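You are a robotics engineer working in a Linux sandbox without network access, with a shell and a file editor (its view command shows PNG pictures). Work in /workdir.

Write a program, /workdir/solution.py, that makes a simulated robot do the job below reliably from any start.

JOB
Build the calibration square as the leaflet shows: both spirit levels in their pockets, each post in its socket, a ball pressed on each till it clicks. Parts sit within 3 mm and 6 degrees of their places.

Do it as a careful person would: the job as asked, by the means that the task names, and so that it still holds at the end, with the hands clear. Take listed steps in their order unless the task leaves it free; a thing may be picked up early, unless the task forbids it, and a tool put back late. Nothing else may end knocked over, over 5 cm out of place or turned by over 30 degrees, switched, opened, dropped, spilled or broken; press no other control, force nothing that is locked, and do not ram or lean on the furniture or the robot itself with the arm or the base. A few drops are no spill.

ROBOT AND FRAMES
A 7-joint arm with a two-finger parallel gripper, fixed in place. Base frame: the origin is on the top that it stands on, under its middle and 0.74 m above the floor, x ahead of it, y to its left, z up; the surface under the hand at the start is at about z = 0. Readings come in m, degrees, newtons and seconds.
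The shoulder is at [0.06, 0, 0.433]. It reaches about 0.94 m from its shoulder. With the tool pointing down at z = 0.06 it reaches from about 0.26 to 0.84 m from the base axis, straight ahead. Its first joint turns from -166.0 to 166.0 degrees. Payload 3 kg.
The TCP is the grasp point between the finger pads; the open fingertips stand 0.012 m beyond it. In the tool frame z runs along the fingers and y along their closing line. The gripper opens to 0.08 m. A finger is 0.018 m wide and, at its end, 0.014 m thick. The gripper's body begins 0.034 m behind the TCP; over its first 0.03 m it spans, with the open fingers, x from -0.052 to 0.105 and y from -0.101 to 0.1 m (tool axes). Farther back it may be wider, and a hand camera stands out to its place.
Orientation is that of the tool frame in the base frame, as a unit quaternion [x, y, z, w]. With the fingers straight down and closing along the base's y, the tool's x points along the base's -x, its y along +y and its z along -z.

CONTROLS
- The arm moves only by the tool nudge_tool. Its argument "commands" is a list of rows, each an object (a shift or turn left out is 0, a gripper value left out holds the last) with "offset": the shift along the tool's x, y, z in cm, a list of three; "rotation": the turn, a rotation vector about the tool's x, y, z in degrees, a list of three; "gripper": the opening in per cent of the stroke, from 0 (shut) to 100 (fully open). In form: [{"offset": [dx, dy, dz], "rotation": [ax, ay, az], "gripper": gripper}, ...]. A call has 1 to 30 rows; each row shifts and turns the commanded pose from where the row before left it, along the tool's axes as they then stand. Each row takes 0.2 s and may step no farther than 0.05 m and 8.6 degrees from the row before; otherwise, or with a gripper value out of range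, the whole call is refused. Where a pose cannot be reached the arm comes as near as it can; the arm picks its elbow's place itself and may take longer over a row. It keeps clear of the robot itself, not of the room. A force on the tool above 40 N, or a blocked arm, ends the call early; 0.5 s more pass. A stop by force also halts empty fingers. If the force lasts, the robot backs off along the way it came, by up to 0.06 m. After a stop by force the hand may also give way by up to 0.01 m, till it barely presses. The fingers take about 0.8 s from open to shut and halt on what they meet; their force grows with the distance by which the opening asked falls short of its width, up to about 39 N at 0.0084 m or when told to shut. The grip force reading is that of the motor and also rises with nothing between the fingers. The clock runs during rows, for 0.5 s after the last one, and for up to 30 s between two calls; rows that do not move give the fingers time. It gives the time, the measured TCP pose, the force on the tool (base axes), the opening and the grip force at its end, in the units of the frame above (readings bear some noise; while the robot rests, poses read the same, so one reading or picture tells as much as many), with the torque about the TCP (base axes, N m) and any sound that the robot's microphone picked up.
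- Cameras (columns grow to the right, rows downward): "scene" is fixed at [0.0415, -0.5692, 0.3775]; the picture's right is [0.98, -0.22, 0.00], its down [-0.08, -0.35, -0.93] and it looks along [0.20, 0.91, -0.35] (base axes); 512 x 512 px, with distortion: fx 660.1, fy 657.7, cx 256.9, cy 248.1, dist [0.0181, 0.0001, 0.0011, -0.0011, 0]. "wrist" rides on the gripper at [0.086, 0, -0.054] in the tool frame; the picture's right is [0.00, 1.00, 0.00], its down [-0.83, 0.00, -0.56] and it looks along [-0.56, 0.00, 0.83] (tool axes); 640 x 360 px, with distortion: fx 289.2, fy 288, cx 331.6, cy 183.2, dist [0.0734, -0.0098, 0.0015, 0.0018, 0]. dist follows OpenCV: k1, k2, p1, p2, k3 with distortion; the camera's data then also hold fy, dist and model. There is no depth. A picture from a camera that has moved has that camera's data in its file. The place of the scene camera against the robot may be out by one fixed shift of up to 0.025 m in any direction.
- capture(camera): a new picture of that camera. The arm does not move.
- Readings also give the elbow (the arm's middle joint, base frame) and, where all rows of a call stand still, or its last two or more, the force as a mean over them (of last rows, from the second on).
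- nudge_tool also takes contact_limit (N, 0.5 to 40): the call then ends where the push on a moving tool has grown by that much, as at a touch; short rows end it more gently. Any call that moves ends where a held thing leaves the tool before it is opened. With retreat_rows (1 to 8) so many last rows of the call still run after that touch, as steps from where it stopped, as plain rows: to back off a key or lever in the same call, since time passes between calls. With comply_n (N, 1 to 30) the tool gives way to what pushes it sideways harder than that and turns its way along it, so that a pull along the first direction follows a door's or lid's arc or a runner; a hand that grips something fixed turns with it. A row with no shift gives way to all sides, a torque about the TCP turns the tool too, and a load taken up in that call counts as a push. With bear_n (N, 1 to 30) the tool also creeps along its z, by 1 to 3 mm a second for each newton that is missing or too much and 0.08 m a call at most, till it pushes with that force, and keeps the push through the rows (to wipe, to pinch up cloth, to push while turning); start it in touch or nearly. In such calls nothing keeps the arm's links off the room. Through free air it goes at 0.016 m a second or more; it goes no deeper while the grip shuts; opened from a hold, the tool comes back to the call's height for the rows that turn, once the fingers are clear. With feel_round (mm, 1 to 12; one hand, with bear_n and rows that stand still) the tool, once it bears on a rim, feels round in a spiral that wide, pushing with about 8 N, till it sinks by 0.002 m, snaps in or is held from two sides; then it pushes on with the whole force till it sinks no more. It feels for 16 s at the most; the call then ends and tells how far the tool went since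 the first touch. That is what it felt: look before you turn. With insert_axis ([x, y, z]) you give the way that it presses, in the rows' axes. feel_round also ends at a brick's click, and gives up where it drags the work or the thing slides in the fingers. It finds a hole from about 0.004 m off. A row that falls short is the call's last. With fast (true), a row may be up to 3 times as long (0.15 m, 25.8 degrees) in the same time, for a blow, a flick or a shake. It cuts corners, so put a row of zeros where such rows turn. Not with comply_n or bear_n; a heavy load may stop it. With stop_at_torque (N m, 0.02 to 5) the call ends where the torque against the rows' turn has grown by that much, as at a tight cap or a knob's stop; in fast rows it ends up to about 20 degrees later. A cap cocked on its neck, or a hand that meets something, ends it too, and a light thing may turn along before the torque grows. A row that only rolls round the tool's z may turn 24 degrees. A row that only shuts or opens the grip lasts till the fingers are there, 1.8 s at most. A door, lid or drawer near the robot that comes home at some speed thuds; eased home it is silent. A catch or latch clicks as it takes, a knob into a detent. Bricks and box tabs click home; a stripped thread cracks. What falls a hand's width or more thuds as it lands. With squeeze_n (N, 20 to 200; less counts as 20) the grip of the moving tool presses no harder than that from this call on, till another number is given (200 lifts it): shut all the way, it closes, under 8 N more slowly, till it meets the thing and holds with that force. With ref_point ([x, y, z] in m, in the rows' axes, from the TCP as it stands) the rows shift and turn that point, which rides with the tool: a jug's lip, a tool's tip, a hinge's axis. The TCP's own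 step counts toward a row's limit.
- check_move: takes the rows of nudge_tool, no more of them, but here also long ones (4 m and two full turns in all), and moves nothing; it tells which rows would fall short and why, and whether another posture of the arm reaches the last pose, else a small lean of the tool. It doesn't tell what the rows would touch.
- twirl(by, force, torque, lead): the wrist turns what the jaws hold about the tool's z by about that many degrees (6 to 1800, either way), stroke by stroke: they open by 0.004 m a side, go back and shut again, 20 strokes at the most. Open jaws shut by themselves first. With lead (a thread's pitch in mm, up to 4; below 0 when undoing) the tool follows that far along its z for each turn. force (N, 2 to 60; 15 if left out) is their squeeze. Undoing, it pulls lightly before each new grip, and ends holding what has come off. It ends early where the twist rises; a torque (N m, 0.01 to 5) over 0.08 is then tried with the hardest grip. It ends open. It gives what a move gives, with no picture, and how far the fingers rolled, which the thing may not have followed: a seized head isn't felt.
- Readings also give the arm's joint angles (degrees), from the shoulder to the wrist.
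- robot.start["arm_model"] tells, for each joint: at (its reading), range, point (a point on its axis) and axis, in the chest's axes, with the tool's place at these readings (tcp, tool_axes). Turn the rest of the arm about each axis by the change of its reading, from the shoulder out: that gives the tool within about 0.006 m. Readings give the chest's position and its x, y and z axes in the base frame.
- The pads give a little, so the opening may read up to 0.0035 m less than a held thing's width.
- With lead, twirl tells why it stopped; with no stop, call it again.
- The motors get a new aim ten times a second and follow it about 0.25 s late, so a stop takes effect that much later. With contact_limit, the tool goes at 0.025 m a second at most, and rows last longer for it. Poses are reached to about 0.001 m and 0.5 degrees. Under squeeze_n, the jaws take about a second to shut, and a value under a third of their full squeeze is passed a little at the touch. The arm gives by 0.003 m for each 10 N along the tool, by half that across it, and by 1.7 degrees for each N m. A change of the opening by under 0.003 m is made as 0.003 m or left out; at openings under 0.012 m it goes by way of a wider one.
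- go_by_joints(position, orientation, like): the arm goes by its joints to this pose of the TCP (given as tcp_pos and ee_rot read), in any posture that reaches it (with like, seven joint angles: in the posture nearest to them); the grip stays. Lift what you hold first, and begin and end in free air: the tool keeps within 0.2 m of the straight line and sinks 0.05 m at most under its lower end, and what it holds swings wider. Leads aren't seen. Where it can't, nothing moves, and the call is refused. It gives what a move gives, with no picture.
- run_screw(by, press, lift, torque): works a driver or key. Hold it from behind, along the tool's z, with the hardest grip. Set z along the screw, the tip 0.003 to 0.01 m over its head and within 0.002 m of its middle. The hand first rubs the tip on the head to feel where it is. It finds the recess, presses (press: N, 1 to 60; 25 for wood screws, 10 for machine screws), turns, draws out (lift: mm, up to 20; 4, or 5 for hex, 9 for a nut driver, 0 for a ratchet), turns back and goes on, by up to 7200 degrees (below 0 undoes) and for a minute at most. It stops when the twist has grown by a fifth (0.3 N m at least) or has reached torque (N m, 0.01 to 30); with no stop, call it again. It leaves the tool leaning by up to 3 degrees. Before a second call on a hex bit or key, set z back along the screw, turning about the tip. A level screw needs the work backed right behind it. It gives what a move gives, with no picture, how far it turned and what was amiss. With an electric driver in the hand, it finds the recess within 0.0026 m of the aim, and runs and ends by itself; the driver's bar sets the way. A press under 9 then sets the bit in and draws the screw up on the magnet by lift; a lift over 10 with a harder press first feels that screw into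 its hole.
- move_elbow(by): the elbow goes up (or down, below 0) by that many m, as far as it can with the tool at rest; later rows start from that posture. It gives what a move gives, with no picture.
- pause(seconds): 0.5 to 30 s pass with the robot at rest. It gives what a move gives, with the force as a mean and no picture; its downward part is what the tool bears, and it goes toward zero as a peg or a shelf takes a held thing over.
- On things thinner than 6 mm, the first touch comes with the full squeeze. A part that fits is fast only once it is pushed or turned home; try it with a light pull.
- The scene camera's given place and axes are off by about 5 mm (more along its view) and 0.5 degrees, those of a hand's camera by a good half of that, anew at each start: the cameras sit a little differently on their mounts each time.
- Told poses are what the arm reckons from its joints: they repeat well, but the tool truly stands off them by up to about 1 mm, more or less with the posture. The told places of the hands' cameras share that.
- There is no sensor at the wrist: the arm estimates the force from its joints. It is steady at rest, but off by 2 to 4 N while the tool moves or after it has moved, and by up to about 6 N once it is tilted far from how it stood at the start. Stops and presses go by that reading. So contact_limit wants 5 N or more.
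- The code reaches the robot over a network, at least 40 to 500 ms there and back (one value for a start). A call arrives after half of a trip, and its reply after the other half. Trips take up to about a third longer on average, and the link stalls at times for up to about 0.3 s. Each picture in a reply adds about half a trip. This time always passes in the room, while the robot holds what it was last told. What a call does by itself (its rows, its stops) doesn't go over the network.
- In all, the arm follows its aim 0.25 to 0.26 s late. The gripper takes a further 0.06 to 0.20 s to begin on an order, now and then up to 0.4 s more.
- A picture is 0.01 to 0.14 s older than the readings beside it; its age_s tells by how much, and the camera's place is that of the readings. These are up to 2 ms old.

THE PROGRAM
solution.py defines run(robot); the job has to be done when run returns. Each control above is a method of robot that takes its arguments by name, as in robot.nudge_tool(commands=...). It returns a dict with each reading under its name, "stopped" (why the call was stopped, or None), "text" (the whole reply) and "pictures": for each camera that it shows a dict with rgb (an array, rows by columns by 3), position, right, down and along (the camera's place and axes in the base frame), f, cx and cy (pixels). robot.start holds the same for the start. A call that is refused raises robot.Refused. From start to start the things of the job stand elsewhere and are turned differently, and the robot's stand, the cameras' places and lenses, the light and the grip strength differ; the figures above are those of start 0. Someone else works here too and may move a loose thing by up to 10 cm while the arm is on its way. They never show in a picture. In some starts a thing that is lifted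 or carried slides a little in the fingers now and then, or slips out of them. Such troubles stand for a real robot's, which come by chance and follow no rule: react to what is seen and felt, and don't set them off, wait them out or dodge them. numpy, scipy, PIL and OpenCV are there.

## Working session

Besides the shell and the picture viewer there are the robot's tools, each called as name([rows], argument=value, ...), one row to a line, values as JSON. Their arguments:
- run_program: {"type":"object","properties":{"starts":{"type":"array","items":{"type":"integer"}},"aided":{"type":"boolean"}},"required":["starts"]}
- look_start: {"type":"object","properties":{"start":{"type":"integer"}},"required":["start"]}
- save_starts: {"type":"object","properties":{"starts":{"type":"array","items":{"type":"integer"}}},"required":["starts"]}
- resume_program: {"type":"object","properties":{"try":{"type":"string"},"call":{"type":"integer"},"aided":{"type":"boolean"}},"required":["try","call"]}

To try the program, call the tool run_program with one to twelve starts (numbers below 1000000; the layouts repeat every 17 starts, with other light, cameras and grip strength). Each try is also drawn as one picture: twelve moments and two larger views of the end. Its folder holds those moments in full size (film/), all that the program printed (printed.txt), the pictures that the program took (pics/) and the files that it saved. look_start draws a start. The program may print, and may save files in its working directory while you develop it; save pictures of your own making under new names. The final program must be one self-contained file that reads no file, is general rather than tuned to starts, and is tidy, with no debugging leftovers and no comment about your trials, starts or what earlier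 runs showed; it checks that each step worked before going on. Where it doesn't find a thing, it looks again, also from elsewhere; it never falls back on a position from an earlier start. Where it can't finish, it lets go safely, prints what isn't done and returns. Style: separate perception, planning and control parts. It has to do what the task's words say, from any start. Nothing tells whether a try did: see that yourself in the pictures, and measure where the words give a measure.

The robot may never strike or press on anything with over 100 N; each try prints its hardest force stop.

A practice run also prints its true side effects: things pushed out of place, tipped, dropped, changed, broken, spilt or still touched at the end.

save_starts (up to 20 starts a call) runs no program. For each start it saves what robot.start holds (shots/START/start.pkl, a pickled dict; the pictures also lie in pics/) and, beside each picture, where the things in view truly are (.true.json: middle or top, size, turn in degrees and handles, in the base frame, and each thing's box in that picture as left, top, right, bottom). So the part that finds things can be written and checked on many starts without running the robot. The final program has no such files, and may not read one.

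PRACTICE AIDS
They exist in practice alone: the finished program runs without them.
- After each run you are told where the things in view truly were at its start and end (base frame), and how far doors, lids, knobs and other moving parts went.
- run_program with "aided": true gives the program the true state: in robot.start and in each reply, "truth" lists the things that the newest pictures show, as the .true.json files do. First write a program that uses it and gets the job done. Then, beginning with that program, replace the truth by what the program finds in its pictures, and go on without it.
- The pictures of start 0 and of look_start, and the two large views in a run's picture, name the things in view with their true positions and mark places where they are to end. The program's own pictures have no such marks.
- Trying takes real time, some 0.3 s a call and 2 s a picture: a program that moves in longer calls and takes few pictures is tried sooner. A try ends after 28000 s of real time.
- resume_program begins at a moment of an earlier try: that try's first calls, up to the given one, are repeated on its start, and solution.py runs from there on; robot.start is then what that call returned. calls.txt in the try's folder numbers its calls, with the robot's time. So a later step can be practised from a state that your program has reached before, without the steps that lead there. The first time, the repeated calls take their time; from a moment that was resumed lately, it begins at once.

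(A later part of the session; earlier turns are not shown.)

View /workdir/dev/a.png

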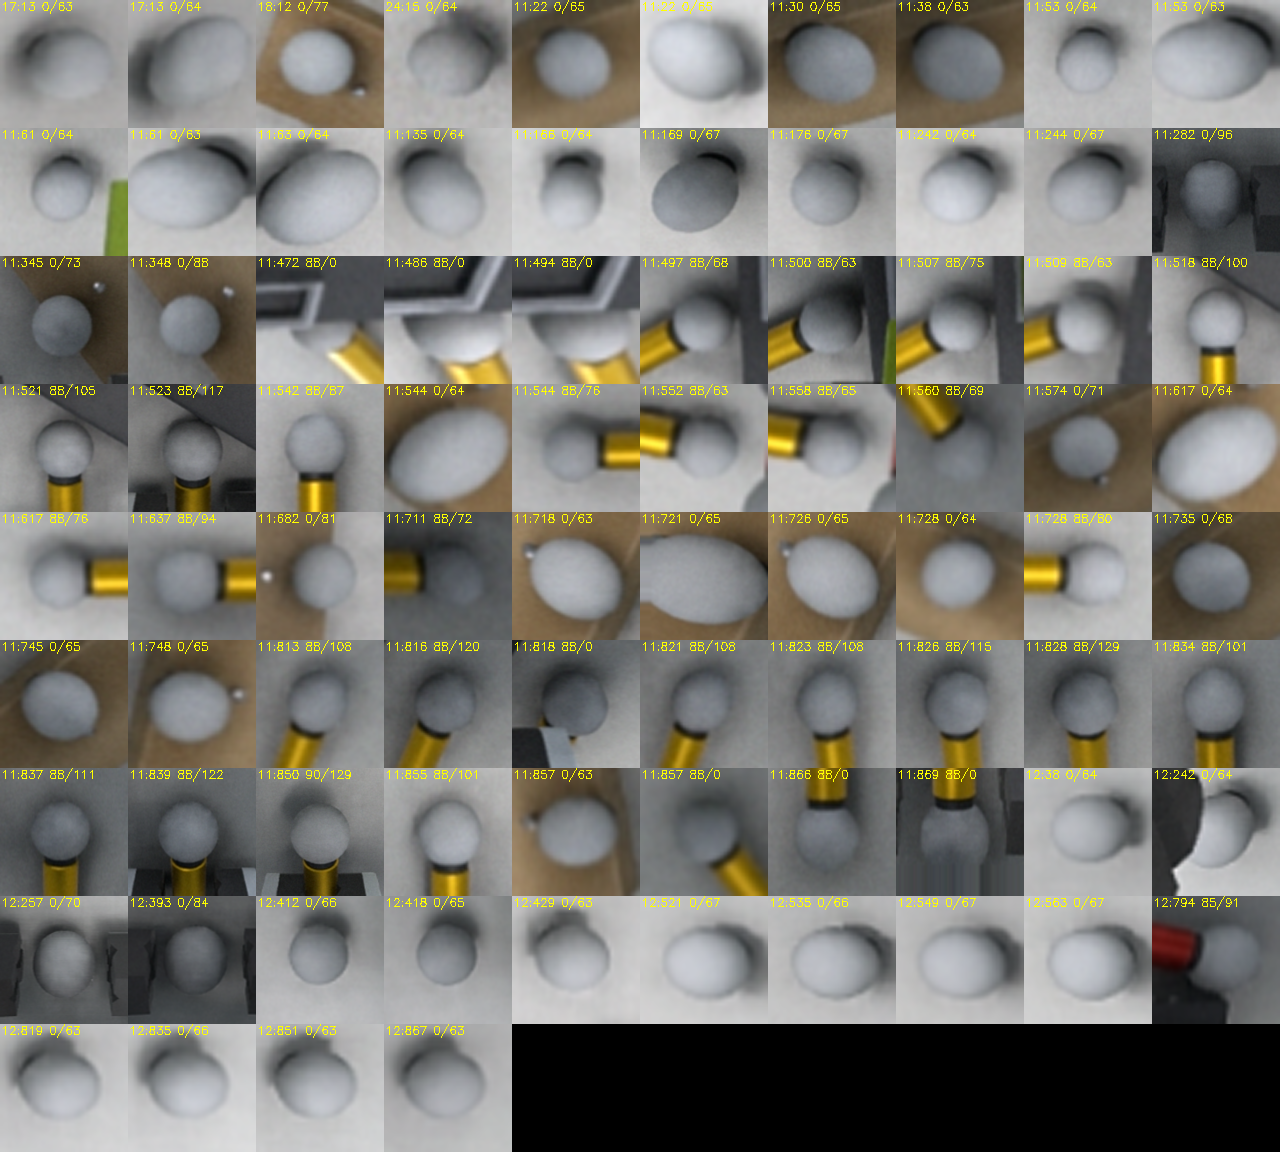

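```bash
cd /workdir/dev; wc -l src/*.py; cat src/10_geometry.py src/20_views.py
```

```text
  385 src/10_geometry.py
  229 src/20_views.py
  126 src/30_finding.py
  277 src/32_parts.py
  104 src/34_tracking.py
  140 src/40_planning.py
   77 src/42_looking.py
  210 src/44_grasping.py
   93 src/50_control.py
  141 src/52_hand.py
  109 src/60_job.py
 1891 total
"""Builds the calibration square: two spirit levels, four posts, four marker balls.

The file has five parts: geometry (the robot and the parts as they are made), perception,
planning, control, and the job that ties them together. Lengths are in metres, poses are
4 x 4 matrices in the base frame, and angles are in radians unless a name says otherwise.
"""
from collections import namedtuple
from copy import copy
from dataclasses import dataclass, replace
from itertools import combinations, product, zip_longest

import cv2
import numpy as np
from scipy.ndimage import zoom
from scipy.spatial.transform import Rotation

# =============================================================================================
# Geometry
# =============================================================================================

EX, EY, UP = np.eye(3)


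def unit(v):
    return v / np.maximum(np.linalg.norm(v, axis=-1, keepdims=True), 1e-12)


def pose(position=(0, 0, 0), turn=(0, 0, 0)):
    """The pose with this origin and rotation vector."""
    T = np.eye(4)
    T[:3, :3] = Rotation.from_rotvec(np.asarray(turn, float)).as_matrix()
    T[:3, 3] = position
    return T


def flat_pose(x, y, z, yaw):
    return pose((x, y, z), yaw * UP)


def shifted(T, shift):
    """The pose(s) T moved along the base's axes."""
    T = T.copy()
    T[..., :3, 3] += shift
    return T


def displaced(T, change):
    """T shifted by change[:3] and turned about its own origin by change[3:], in outer axes."""
    moved = pose(T[:3, 3] + change[:3], change[3:6])
    moved[:3, :3] = moved[:3, :3] @ T[:3, :3]
    return moved


def apply(T, points):
    return np.asarray(points) @ T[:3, :3].T + T[:3, 3]


def inverse(T):
    return np.linalg.inv(T)


def yaw_of(T):
    return np.arctan2(T[1, 0], T[0, 0])


def lean_of(T):
    """The angle between the z axis of T and the vertical."""
    return np.arccos(np.clip(T[..., 2, 2], -1, 1))


def turn_between(A, B):
    """The rotation vector from pose A to pose B, in the axes of A."""
    return Rotation.from_matrix(A[:3, :3].T @ B[:3, :3]).as_rotvec()


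def gap_between(A, B):
    return float(np.linalg.norm(A[:3, 3] - B[:3, 3]))


def pose_along(position, axis):
    """A pose whose z axis is `axis` and whose y axis is level."""
    axis = unit(np.asarray(axis, float))
    return pose(position, np.arctan2(axis[1], axis[0]) * UP) @ pose(turn=np.arccos(np.clip(axis[2], -1, 1)) * EY)


def tool_pose(position, yaw, tilt=0.0):
    """Fingers down, the camera on the side `yaw`; a positive tilt raises the camera over the TCP."""
    return pose(position, yaw * UP) @ pose(turn=np.pi * EX) @ pose(turn=tilt * EY)


class Boxes:
    """A set of oriented boxes: poses (..., n, 4, 4) and half sizes (n, 3)."""

    def __init__(self, poses=(), halves=()):
        self.poses = np.asarray(poses, float) if len(poses) else np.zeros((0, 4, 4))
        self.halves = np.asarray(halves, float).reshape(-1, 3)

    @classmethod
    def spanning(cls, *spans):
        """Boxes from their ((x0, x1), (y0, y1), (z0, z1)) extents."""
        spans = np.sort(np.asarray(spans, float), axis=2)
        return cls([pose(span.mean(1)) for span in spans], np.diff(spans, axis=2) / 2)

    def __add__(self, other):
        return Boxes(np.concatenate([self.poses, other.poses], axis=-3), np.vstack([self.halves, other.halves]))

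    def at(self, T):
        """These boxes, carried by the pose or the stack of poses T."""
        return Boxes(T[..., None, :, :] @ self.poses, self.halves)

    def grown(self, margin):
        return Boxes(self.poses, self.halves + margin)

    def corners(self):
        signs = np.array(list(product((-1, 1), repeat=3)))
        return np.array([apply(T, signs * half) for T, half in zip(self.poses, self.halves)])

    def distance(self, points):
        """From each point to the nearest box."""
        nearest = np.full(len(points), np.inf)
        for T, half in zip(self.poses, self.halves):
            outside = np.abs((points - T[:3, 3]) @ T[:3, :3]) - half
            nearest = np.minimum(nearest, np.linalg.norm(np.maximum(outside, 0), axis=1))
        return nearest

    def hide(self, eye, points):
        """Whether a box stands between the eye and each point."""
        hidden = np.zeros(len(points), bool)
        for T, half in zip(self.poses, self.halves):
            start = (eye - T[:3, 3]) @ T[:3, :3]
            way = (points - eye) @ T[:3, :3] + 1e-12
            low, high = (-half - start) / way, (half - start) / way
            enter, leave = np.minimum(low, high).max(1), np.maximum(low, high).min(1)
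            hidden |= (enter < leave) & (enter < 1) & (leave > 0)
        return hidden


# ----- The robot -----

SHOULDER = np.array([0.06, 0.0, 0.433])
JOINT_RANGE = np.radians([[-164, 164], [-99, 99], [-164, 164], [6, 174], [-164, 164], [-33, 179], [-209, 119]])
JOINT_SIGN = np.array([1, 1, 1, -1, 1, -1, 1])
JOINT_ZERO = np.radians([0, 0, 0, 0, 0, 180, 45])
LINKS = [(0, 0, 0), (0, 0, -90), (0, 0.316, 90), (0.0825, 0, 90), (-0.0825, 0.384, -90), (0, 0, 90), (0.088, 0, 90)]
WRIST_TO_TCP = 0.207
STROKE = 0.08
FINGERTIP = 0.012
CAMERA_IN_TOOL = pose((0.086, 0, -0.054), np.radians(-34.2) * EY) @ pose(turn=np.pi / 2 * UP)

STAND = Boxes.spanning(((-0.2, 0.151), (-0.122, 0.217), (0.068, 0.101)),
                       ((-0.1, 0.1), (-0.1, 0.1), (0, 0.07)),
                       ((-0.1, 0.08), (-0.097, 0.097), (0.1, 0.22)),
                       ((-0.2, -0.11), (0.12, 0.21), (0.1, 1.2))) \
    + Boxes([flat_pose(SHOULDER[0], 0, 0.3, yaw) for yaw in np.radians([0, 45, 90, 135])], 4 * [(0.073, 0.031, 0.2)])
FOREARM = {3: Boxes.spanning(((-0.138, 0.055), (-0.055, 0.124), (-0.055, 0.111))),
           4: Boxes.spanning(((-0.055, 0.055), (-0.055, 0.13), (-0.265, 0.052))),
           5: Boxes.spanning(((-0.048, 0.132), (-0.051, 0.082), (-0.044, 0.056)))}
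PALM = Boxes.spanning(((-0.0205, 0.0205), (-0.102, 0.102), (-0.046, -0.034)),
                      ((-0.025, 0.025), (-0.103, 0.103), (-0.066, -0.046)),
                      ((-0.031, 0.031), (-0.103, 0.103), (-0.11, -0.066)),
                      ((-0.052, -0.02), (-0.016, 0.016), (-0.082, -0.038)),
                      ((-0.044, 0.044), (-0.095, 0.095), (-0.15, -0.1)),
                      ((-0.046, 0.046), (-0.046, 0.046), (-0.26, -0.15))) \
    + Boxes([pose((0.088, 0, -0.064), np.radians(-34.2) * EY), pose((0.055, 0, -0.08), np.radians(-22) * EY)],
            [(0.015, 0.016, 0.012), (0.028, 0.006, 0.005)])


def finger_boxes(opening):
    spans = []
    for side in (-1, 1):
        pad = side * opening / 2
        spans += [((-0.009, 0.009), (pad, pad + side * 0.0145), (-0.011, FINGERTIP)),
                  ((-0.01, 0.01), (pad + side * 0.005, pad + side * 0.02), (-0.021, -0.011)),
                  ((-0.0105, 0.0105), (pad + side * 0.01, pad + side * 0.0265), (-0.036, -0.021))]
    return Boxes.spanning(*spans)


def link_frames(joints):
    """The poses of the seven links and of the tool, (..., 8, 4, 4), at these joint readings."""
    theta = np.asarray(joints) * JOINT_SIGN + JOINT_ZERO
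    T, frames = pose(SHOULDER), []
    for k, (a, d, alpha) in enumerate(LINKS):
        spin = np.tile(np.eye(4), theta.shape[:-1] + (1, 1))
        spin[..., 0, 0] = spin[..., 1, 1] = np.cos(theta[..., k])
        spin[..., 1, 0] = np.sin(theta[..., k])
        spin[..., 0, 1] = -spin[..., 1, 0]
        spin[..., 2, 3] = d
        T = T @ (pose((a, 0, 0), np.radians(alpha) * EX) @ spin)
        frames.append(T)
    return np.stack(frames + [T @ pose((0, 0, WRIST_TO_TCP), np.radians(135) * UP)], axis=-3)


# ----- The things on the table -----

def circle(radius, z, centre=(0, 0), count=32):
    angles = np.arange(count) * 2 * np.pi / count
    return np.column_stack([centre[0] + radius * np.cos(angles), centre[1] + radius * np.sin(angles), np.full(count, z)])


def rod(radius, low, high):
    return np.vstack([circle(radius, low), circle(radius, high)])


def directions(count):
    """Unit vectors spread evenly over all directions."""
    k = np.arange(count) + 0.5
    z, angle = 1 - 2 * k / count, k * np.pi * (3 - 5 ** 0.5)
    return np.column_stack([np.sqrt(1 - z * z) * np.cos(angle), np.sqrt(1 - z * z) * np.sin(angle), z])


def rounded_box(half, radius):
    return (np.array(list(product((-1, 1), repeat=3)))[:, None] * (np.array(half) - radius) + radius * directions(60)).reshape(-1, 3)


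def cylinder_boxes(radius, low, high):
    return Boxes.spanning(((-radius, radius), (-radius, radius), (low, high)))


Outline = namedtuple("Outline", "points shade")


@dataclass(eq=False)
class Thing:
    """Something on the table: convex outlines, front ones first, to find it by, and boxes to keep clear of."""
    name: str
    kind: str
    colour: str
    outlines: list
    body: Boxes
    pose: np.ndarray = None
    place: object = None
    last_seen: np.ndarray = None

    @property
    def middle(self):
        return apply(self.pose, self.body.poses[0, :3, 3])

    def bottom_at(self, T):
        return min(apply(T, outline.points)[:, 2].min() for outline in self.outlines)

    def forget(self):
        self.last_seen, self.pose, self.place = self.middle, None, None


# The frame's origin is on the table under the corner socket; x runs along the long arm.
BAR_TOP, RIM_TOP, SOCKET_TOP = 0.018, 0.025, 0.032
SOCKETS = {"red": (0, 0), "yellow": (0.095, 0), "blue": (0, 0.135), "green": (0.22, 0)}
POCKETS = (flat_pose(0.1577, 0, BAR_TOP, 0), flat_pose(0, 0.0677, BAR_TOP, np.pi / 2))
FRAME_BARS = Boxes.spanning(((-0.018, 0.238), (-0.018, 0.018), (0, BAR_TOP)), ((-0.018, 0.018), (-0.018, 0.153), (0, BAR_TOP)))
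POCKET_RIM = Boxes.spanning(((-0.0235, 0.0235), (-0.011, 0.011), (0, RIM_TOP - BAR_TOP)))


def make_frame():
    outlines = [Outline(circle(radius, SOCKET_TOP, centre), shade)
                for centre in SOCKETS.values() for radius, shade in ((0.0042, "dark"), (0.011, "light"))]
    outlines += [Outline(POCKET_RIM.at(pocket).corners()[0, 1::2], "light") for pocket in POCKETS]
    sockets = [cylinder_boxes(0.011, BAR_TOP, SOCKET_TOP).at(pose((x, y, 0))) for x, y in SOCKETS.values()]
    return Thing("frame", "frame", "dark", outlines, sum(sockets + [POCKET_RIM.at(pocket) for pocket in POCKETS], FRAME_BARS))


# A board's origin is on the table under its middle; it has four holes or pins in a row.
POST_BOARD_TOP, BALL_BOARD_TOP = 0.02, 0.012
BOARD_STATIONS = (-0.075, -0.025, 0.025, 0.075)


def make_board(name, half_width, top, pin_height):
    plank = Boxes.spanning(((-0.105, 0.105), (-half_width, half_width), (0, top)))
    pins = [cylinder_boxes(0.0022, top, top + pin_height).at(pose((x, 0, 0))) for x in BOARD_STATIONS if pin_height]
    return Thing(name, "board", "wood", [Outline(plank.corners()[0], "wood")], sum(pins, plank))


# The leaflet's origin is where the middle of its page would meet the table; it leans back toward y and the wall.
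LEAFLET_SLOPE, LEAFLET_WIDTH, LEAFLET_START, LEAFLET_END = np.radians(60), 0.42, 0.0075, 0.3045


def make_leaflet():
    slope, half = pose(turn=LEAFLET_SLOPE * EX), LEAFLET_WIDTH / 2
    page = apply(slope, [(x, y, 0) for x in (-half, half) for y in (LEAFLET_START, LEAFLET_END)])
    panel = Boxes.spanning(((-half, half), (0.004, LEAFLET_END), (-0.006, 0))).at(slope)
    prop_and_wall = Boxes.spanning(((-half, half), (0.11, 0.2), (0, 0.18)), ((-0.8, 0.8), (0.27, 0.9), (-0.1, 1.2)))
    return Thing("leaflet", "leaflet", "light", [Outline(page, "any")], panel + prop_and_wall)


# A post's origin is on its lower shoulder, a level's and a ball's in the middle; z is up when they are seated.
POST_LENGTH = {"red": 0.03, "yellow": 0.07, "blue": 0.09, "green": 0.05}
POST_RADIUS, SPIGOT, PIN = 0.006, 0.013, 0.007
LEVEL_HALF = np.array([0.02, 0.0075, 0.0075])
BALL_RADIUS, BALL_HEIGHT, COLLAR_RADIUS = 0.0095, 0.0105, 0.0055


def make_post(colour):
    rods = ((POST_RADIUS, 0, POST_LENGTH[colour]), (0.0038, -SPIGOT, 0), (0.0022, POST_LENGTH[colour], POST_LENGTH[colour] + PIN))
    outlines = [Outline(rod(*size), shade) for size, shade in zip(rods, (colour, "any", "any"))]
    return Thing(f"{colour} post", "post", colour, outlines, sum((cylinder_boxes(*size) for size in rods), Boxes()))


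def make_level():
    return Thing("spirit level", "level", "lime", [Outline(rounded_box(LEVEL_HALF, 0.001), "lime")], Boxes([pose()], [LEVEL_HALF]))


def make_ball():
    outlines = [Outline(BALL_RADIUS * directions(900), "any"), Outline(rod(COLLAR_RADIUS, -BALL_HEIGHT, -0.0077), "dark")]
    return Thing("ball", "ball", "grey", outlines, cylinder_boxes(0.009, -0.0095, 0.0095))


@dataclass
class Hold:
    """A part between the fingers, and its pose in the tool's frame."""
    part: Thing
    offset: np.ndarray

    @property
    def width(self):
        if self.part.kind == "level":
            return 2 * LEVEL_HALF[np.abs(self.offset[1, :3]).argmax()]
        return 2 * (POST_RADIUS if self.part.kind == "post" else BALL_RADIUS)

    @property
    def body(self):
        return self.part.body.at(self.offset)


@dataclass(eq=False)
class Place:
    """Where one of some parts is to sit: at `offset` on its holder, or on the table if it has none, and how deep it goes in."""
    name: str
    parts: list
    holder: Thing
    offset: np.ndarray
    depth: float

    @property
    def pose(self):
        if self.holder is None:
            return self.offset
        seat = self.holder.pose @ self.offset
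        return flat_pose(*seat[:3, 3], yaw_of(seat))

    @property
    def filled(self):
        return any(part.place is self for part in self.parts)


class World:
    """What is known of the things on the table. A thing's pose is None while its place is not known."""

    def __init__(self):
        self.frame, self.leaflet = make_frame(), make_leaflet()
        self.post_board = make_board("post board", 0.025, POST_BOARD_TOP, 0)
        self.ball_board = make_board("ball board", 0.02, BALL_BOARD_TOP, 0.006)
        self.levels = [make_level() for _ in POCKETS]
        self.posts = {colour: make_post(colour) for colour in SOCKETS}
        self.balls = [make_ball() for _ in SOCKETS]
        self.parts = self.levels + list(self.posts.values()) + self.balls
        self.things = [self.frame, self.leaflet, self.post_board, self.ball_board] + self.parts
        self.places = self._leaflet_steps()
        self.hold = None

    def _leaflet_steps(self):
        """The places to fill, in the leaflet's order. The balls go on the short posts first, for room."""
        places = [Place(f"the level in the {arm} arm", self.levels, self.frame, pocket @ pose((LEVEL_HALF[2] + 0.0005) * UP), 0.004)
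                  for arm, pocket in zip(("long", "short"), POCKETS)]
        places += [Place(f"the {colour} post", [self.posts[colour]], self.frame, pose((*socket, SOCKET_TOP)), SPIGOT)
                   for colour, socket in SOCKETS.items()]
        return places + [Place(f"the ball on the {colour} post", self.balls, self.posts[colour], pose((length + BALL_HEIGHT) * UP), PIN)
                         for colour, length in sorted(POST_LENGTH.items(), key=lambda item: item[1])]

    @property
    def missing(self):
        return [thing for thing in self.things if thing.pose is None and not (self.hold and self.hold.part is thing)]

    def solids(self, *left_out):
        """The boxes of all things whose places are known."""
        return sum((thing.body.at(thing.pose) for thing in self.things if thing.pose is not None and thing not in left_out), Boxes())

    def tall_solids(self):
        return STAND + self.solids(self.frame, self.post_board, self.ball_board, *self.parts)

    def floor_under(self, points):
        """The height of the table, the board or the frame's bar under each point."""
        floor, ground = np.zeros(len(points)), points * (1, 1, 0)
        for thing, top in ((self.ball_board, BALL_BOARD_TOP), (self.post_board, POST_BOARD_TOP), (self.frame, BAR_TOP)):
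            if thing.pose is not None:
                floor[thing.body.at(thing.pose).distance(ground + 0.005 * UP) == 0] = top
        return floor
# =============================================================================================
# Perception
# =============================================================================================

WHITE = 160.0
HUES = {"red": (4, 16), "yellow": (46, 10), "lime": (72, 14), "green": (132, 28), "blue": (219, 16), "wood": (32, 12)}
SHADES = {
    "light": lambda r, g, b: (r + g + b) / 3,
    "dark": lambda r, g, b: -(r + g + b) / 3,
    "red": lambda r, g, b: r - 1.3 * g + 0.3 * b,
    "green": lambda r, g, b: g - (r + b) / 2,
    "blue": lambda r, g, b: b - (r + g) / 2,
    "yellow": lambda r, g, b: np.maximum((r + g) / 2 - 1.5 * b, 0),
    "lime": lambda r, g, b: g - b,
    "wood": lambda r, g, b: r - b,
}
MOUNT_SPREAD = np.array([0.004] * 3 + [0.007] * 3)
EDGE_CONTRAST = 3.5

Fit = namedtuple("Fit", "pose support seen")


class Camera:
    """What the pictures tell of the wrist camera: its error on its mount, and the colour it gives to the table."""

    def __init__(self):
        self.mount = np.zeros(6)
        self.whites = []

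    def view(self, picture, opening):
        rgb = picture["rgb"].astype(np.float32)
        brightness = rgb.sum(2)
        self.whites.append(np.median(rgb[brightness >= np.percentile(brightness, 70)], axis=0))
        tint = np.median(self.whites / np.mean(self.whites, axis=1, keepdims=True), axis=0)
        return View(picture, rgb * (WHITE / tint / np.median(np.mean(self.whites, axis=1))), self.mount, opening)


class View:
    """One picture of the wrist camera, in colours that make the table a neutral grey."""

    def __init__(self, picture, rgb, mount, opening):
        self.rgb = rgb.astype(np.float32)
        self.told = np.eye(4)
        self.told[:3, :3] = np.column_stack([picture[axis] for axis in ("right", "down", "along")])
        self.told[:3, 3] = picture["position"]
        self.focal = np.array([picture["f"], picture.get("fy", picture["f"])])
        self.centre = np.array([picture["cx"], picture["cy"]])
        self.dist = np.asarray(picture.get("dist", np.zeros(5)), float)
        self.size = np.array(self.rgb.shape[1::-1])
        self.mount = mount
        self.tool = self.told @ inverse(CAMERA_IN_TOOL)
        self.fingers = finger_boxes(opening).at(self.tool)
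        self.shades = {}

    @property
    def camera(self):
        return self.told @ pose(self.mount[:3], self.mount[3:])

    @property
    def eye(self):
        return self.camera[:3, 3]

    def from_tool(self, tool):
        """What the camera would take in with the tool at another pose; it has no picture of its own."""
        view = copy(self)
        view.tool, view.told, view.fingers = tool, tool @ CAMERA_IN_TOOL, self.fingers.at(tool @ inverse(self.tool))
        return view

    def past(self, hold):
        """This view, with a held part counted among what hides the table."""
        view = copy(self)
        view.fingers = self.fingers + (hold.body.at(self.tool) if hold else Boxes())
        return view

    def project(self, points, camera=None):
        """The pixels of points; far outside the picture for those that the lens does not take in."""
        camera = self.camera if camera is None else camera
        local = (points - camera[:3, 3]) @ camera[:3, :3]
        depth = np.maximum(local[..., 2], 1e-3)
        x, y = np.clip(local[..., 0] / depth, -1.6, 1.6), np.clip(local[..., 1] / depth, -1.6, 1.6)
        k1, k2, p1, p2, k3 = self.dist
        r2 = x * x + y * y
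        radial = 1 + r2 * (k1 + r2 * (k2 + r2 * k3))
        bent = np.stack([x * radial + 2 * p1 * x * y + p2 * (r2 + 2 * x * x),
                         y * radial + p1 * (r2 + 2 * y * y) + 2 * p2 * x * y], axis=-1)
        return np.where(local[..., 2:] > 1e-3, bent * self.focal + self.centre, -1e3)

    def rays(self, pixels):
        matrix = np.array([[self.focal[0], 0, self.centre[0]], [0, self.focal[1], self.centre[1]], [0, 0, 1]])
        flat = cv2.undistortPoints(np.asarray(pixels, float).reshape(-1, 1, 2), matrix, self.dist).reshape(-1, 2)
        return unit(np.column_stack([flat, np.ones(len(flat))]) @ self.camera[:3, :3].T)

    def on_plane(self, pixels, z):
        rays, eye = self.rays(pixels), self.eye
        return eye + rays * ((z - eye[2]) / np.minimum(rays[:, 2], -1e-3))[:, None]

    def in_picture(self, pixels, border=3):
        return ((pixels > border) & (pixels < self.size - 1 - border)).all(-1)

    def sees(self, points, blockers=Boxes(), border=3):
        seen = self.in_picture(self.project(points), border)
        seen[seen] = ~(blockers + self.fingers.grown(0.0008)).hide(self.eye, points[seen])
        return seen

    def shade(self, name):
        """A grey picture in which things of the named kind are brighter than what surrounds them."""
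        if name not in self.shades:
            self.shades[name] = SHADES[name](*np.moveaxis(self.rgb, 2, 0)).astype(np.float32)
        return self.shades[name]

    def mask(self, colour):
        """1 where the picture has the named colour, else 0."""
        if ("mask", colour) not in self.shades:
            hue, saturation, value = cv2.split(cv2.cvtColor(cv2.GaussianBlur(self.rgb, (0, 0), 0.7), cv2.COLOR_RGB2HSV))
            middle, width = HUES[colour]
            low, high = (0.2, 0.58) if colour == "wood" else (0.56 if colour == "yellow" else 0.43, 1)
            match = (np.abs((hue - middle + 180) % 360 - 180) < width) & (saturation > low) & (saturation <= high)
            self.shades["mask", colour] = (match & (value > 0.13 * WHITE)).astype(np.float32)
        return self.shades["mask", colour]


def sample(image, pixels):
    """The image's values at these pixels, of any shape (..., 2)."""
    flat = pixels.reshape(-1, 2).astype(np.float32)
    padded = np.vstack([flat, np.zeros((-len(flat) % 1024 or 1024 * (not len(flat)), 2), np.float32)])
    values = cv2.remap(image, padded.reshape(-1, 1024, 2), None, cv2.INTER_LINEAR, borderMode=cv2.BORDER_REPLICATE)
    return values.reshape((-1,) + image.shape[2:])[:len(flat)].reshape(pixels.shape[:-1] + image.shape[2:])


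def contour(view, points, T, spacing=2.0):
    """Points on the silhouette of a convex body at T, in the body's axes, and their outward normals in the picture."""
    local = apply(inverse(view.camera) @ T, points)
    if local[:, 2].min() < 0.01:
        return np.zeros((0, 3)), np.zeros((0, 2))
    flat = local[:, :2] / local[:, 2:] * view.focal
    ring = cv2.convexHull(flat.astype(np.float32), returnPoints=False)[:, 0]
    ring = np.append(ring, ring[0])
    run = np.append(0, np.cumsum(np.linalg.norm(np.diff(flat[ring], axis=0), axis=1)))
    count = int(np.clip(run[-1] / spacing, 12, 160))
    stops = (np.arange(count) + 0.5) * run[-1] / count
    here, before, after = (np.column_stack([np.interp(stops + step, run, points[ring, k], period=run[-1]) for k in range(3)])
                           for step in (0, -0.7, 0.7))
    along = unit(view.project(apply(T, after)) - view.project(apply(T, before)))
    return here, np.column_stack([along[:, 1], -along[:, 0]])


def edge_offsets(view, shade, pixels, normals, reach):
    """How far along its normal each pixel lies from the best edge within `reach`, and that edge's contrast."""
    steps = np.arange(-reach - 1, reach + 1.01, 0.5)
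    across = pixels[:, None] + steps[:, None] * normals[:, None]
    aside = normals[:, None, ::-1] * (0.7, -0.7)
    image = view.rgb if shade == "any" else view.shade(shade)
    profile = (sample(image, across - aside) + sample(image, across) + sample(image, across + aside)) / 3
    fall = profile[:, :-3] - profile[:, 3:]
    fall = np.sqrt((fall ** 2).mean(2)) if shade == "any" else fall
    middles = steps[:-3] + 0.75
    peaks = (fall[:, 1:-1] >= fall[:, :-2]) & (fall[:, 1:-1] > fall[:, 2:])
    merit = np.where(peaks, fall[:, 1:-1], 0) / (1 + (middles[1:-1] / reach) ** 2)
    rows, best = np.arange(len(pixels)), merit.argmax(1) + 1
    left, top, right = fall[rows, best - 1], fall[rows, best], fall[rows, best + 1]
    fraction = np.clip(0.5 * (left - right) / np.minimum(left - 2 * top + right, -1e-6), -0.5, 0.5)
    return middles[best] + 0.5 * fraction, np.where(peaks[rows, best - 1], top, 0)


def visible_contours(view, outlines, T, blockers):
    """For each outline of a body at T: its shade, how many contour points it has, and those that show, with normals."""
    covered = []
    for outline in outlines:
        points, normals = contour(view, outline.points, T)
        pixels = view.project(apply(T, points))
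        own = np.ones(len(points), bool)
        for corners, outward in covered:
            own &= ((pixels[:, None] - corners) * outward).sum(2).max(1) > 1.0
        if len(points):
            covered.append((pixels, normals))
        shown = own & view.sees(apply(T, points), blockers)
        yield outline.shade, own.sum(), points[shown], normals[shown]


def fit_outlines(views, outlines, start, spread, blockers=Boxes(), reaches=(6, 4, 2.5, 2, 2), calibrate=False, axes=np.eye(3)):
    """Moves a body from the pose `start` till its outlines lie on the edges in the views.

    `spread` tells how far it may well be from there: shifts along and turns about `axes`. With
    `calibrate` the camera's mount is fitted too. The support is the share of the visible outline
    that has an edge under it; `seen` is the share of the outline that is visible.
    """
    mount = views[0].mount
    scale = np.concatenate([spread, MOUNT_SPREAD if calibrate else np.zeros(6), [0.4]])
    state = np.concatenate([np.zeros(6), mount, [0.0]])
    free = np.flatnonzero(scale)

    def body(s):
        return displaced(start, np.concatenate([axes @ s[:3], axes @ s[3:6]]))

    def misses(s):
        T, error = body(s), pose(s[6:9], s[9:12])
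        return np.concatenate([((view.project(apply(T, points), view.told @ error) - found) * normals).sum(1) + s[12]
                               for view, points, found, normals in edges])

    support = seen = 0.0
    for reach in reaches:
        T, edges, contrasts, total = body(state), [], [], 0
        for view in views:
            rows = []
            for shade, count, points, normals in visible_contours(view, outlines, T, blockers):
                total += count
                if len(points):
                    pixels = view.project(apply(T, points))
                    offsets, contrast = edge_offsets(view, shade, pixels, normals, reach)
                    rows.append((points, pixels + offsets[:, None] * normals, normals))
                    contrasts.append(contrast)
            if rows:
                edges.append((view, *map(np.vstack, zip(*rows))))
        if sum(map(len, contrasts)) < 10:
            return Fit(start, 0.0, 0.0)
        contrast = np.concatenate(contrasts)
        trust = np.clip((contrast - EDGE_CONTRAST / 2) / (2 * EDGE_CONTRAST), 0, 1)
        for _ in range(3):
            miss = misses(state)
            slopes = np.column_stack([(misses(state + 1e-3 * scale[k] * np.eye(13)[k]) - miss) / 1e-3 for k in free])
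            weight = trust / (1 + (miss / (reach / 4)) ** 2)
            normal = slopes.T @ (slopes * weight[:, None]) + np.eye(len(free))
            state[free] -= scale[free] * np.linalg.solve(normal, slopes.T @ (weight * miss) + state[free] / scale[free])
            mount[:] = state[6:12]
        support = float(np.mean((np.abs(misses(state)) < 1.0) & (contrast > EDGE_CONTRAST)))
        seen = len(contrast) / total
    return Fit(body(state), support, seen)
```

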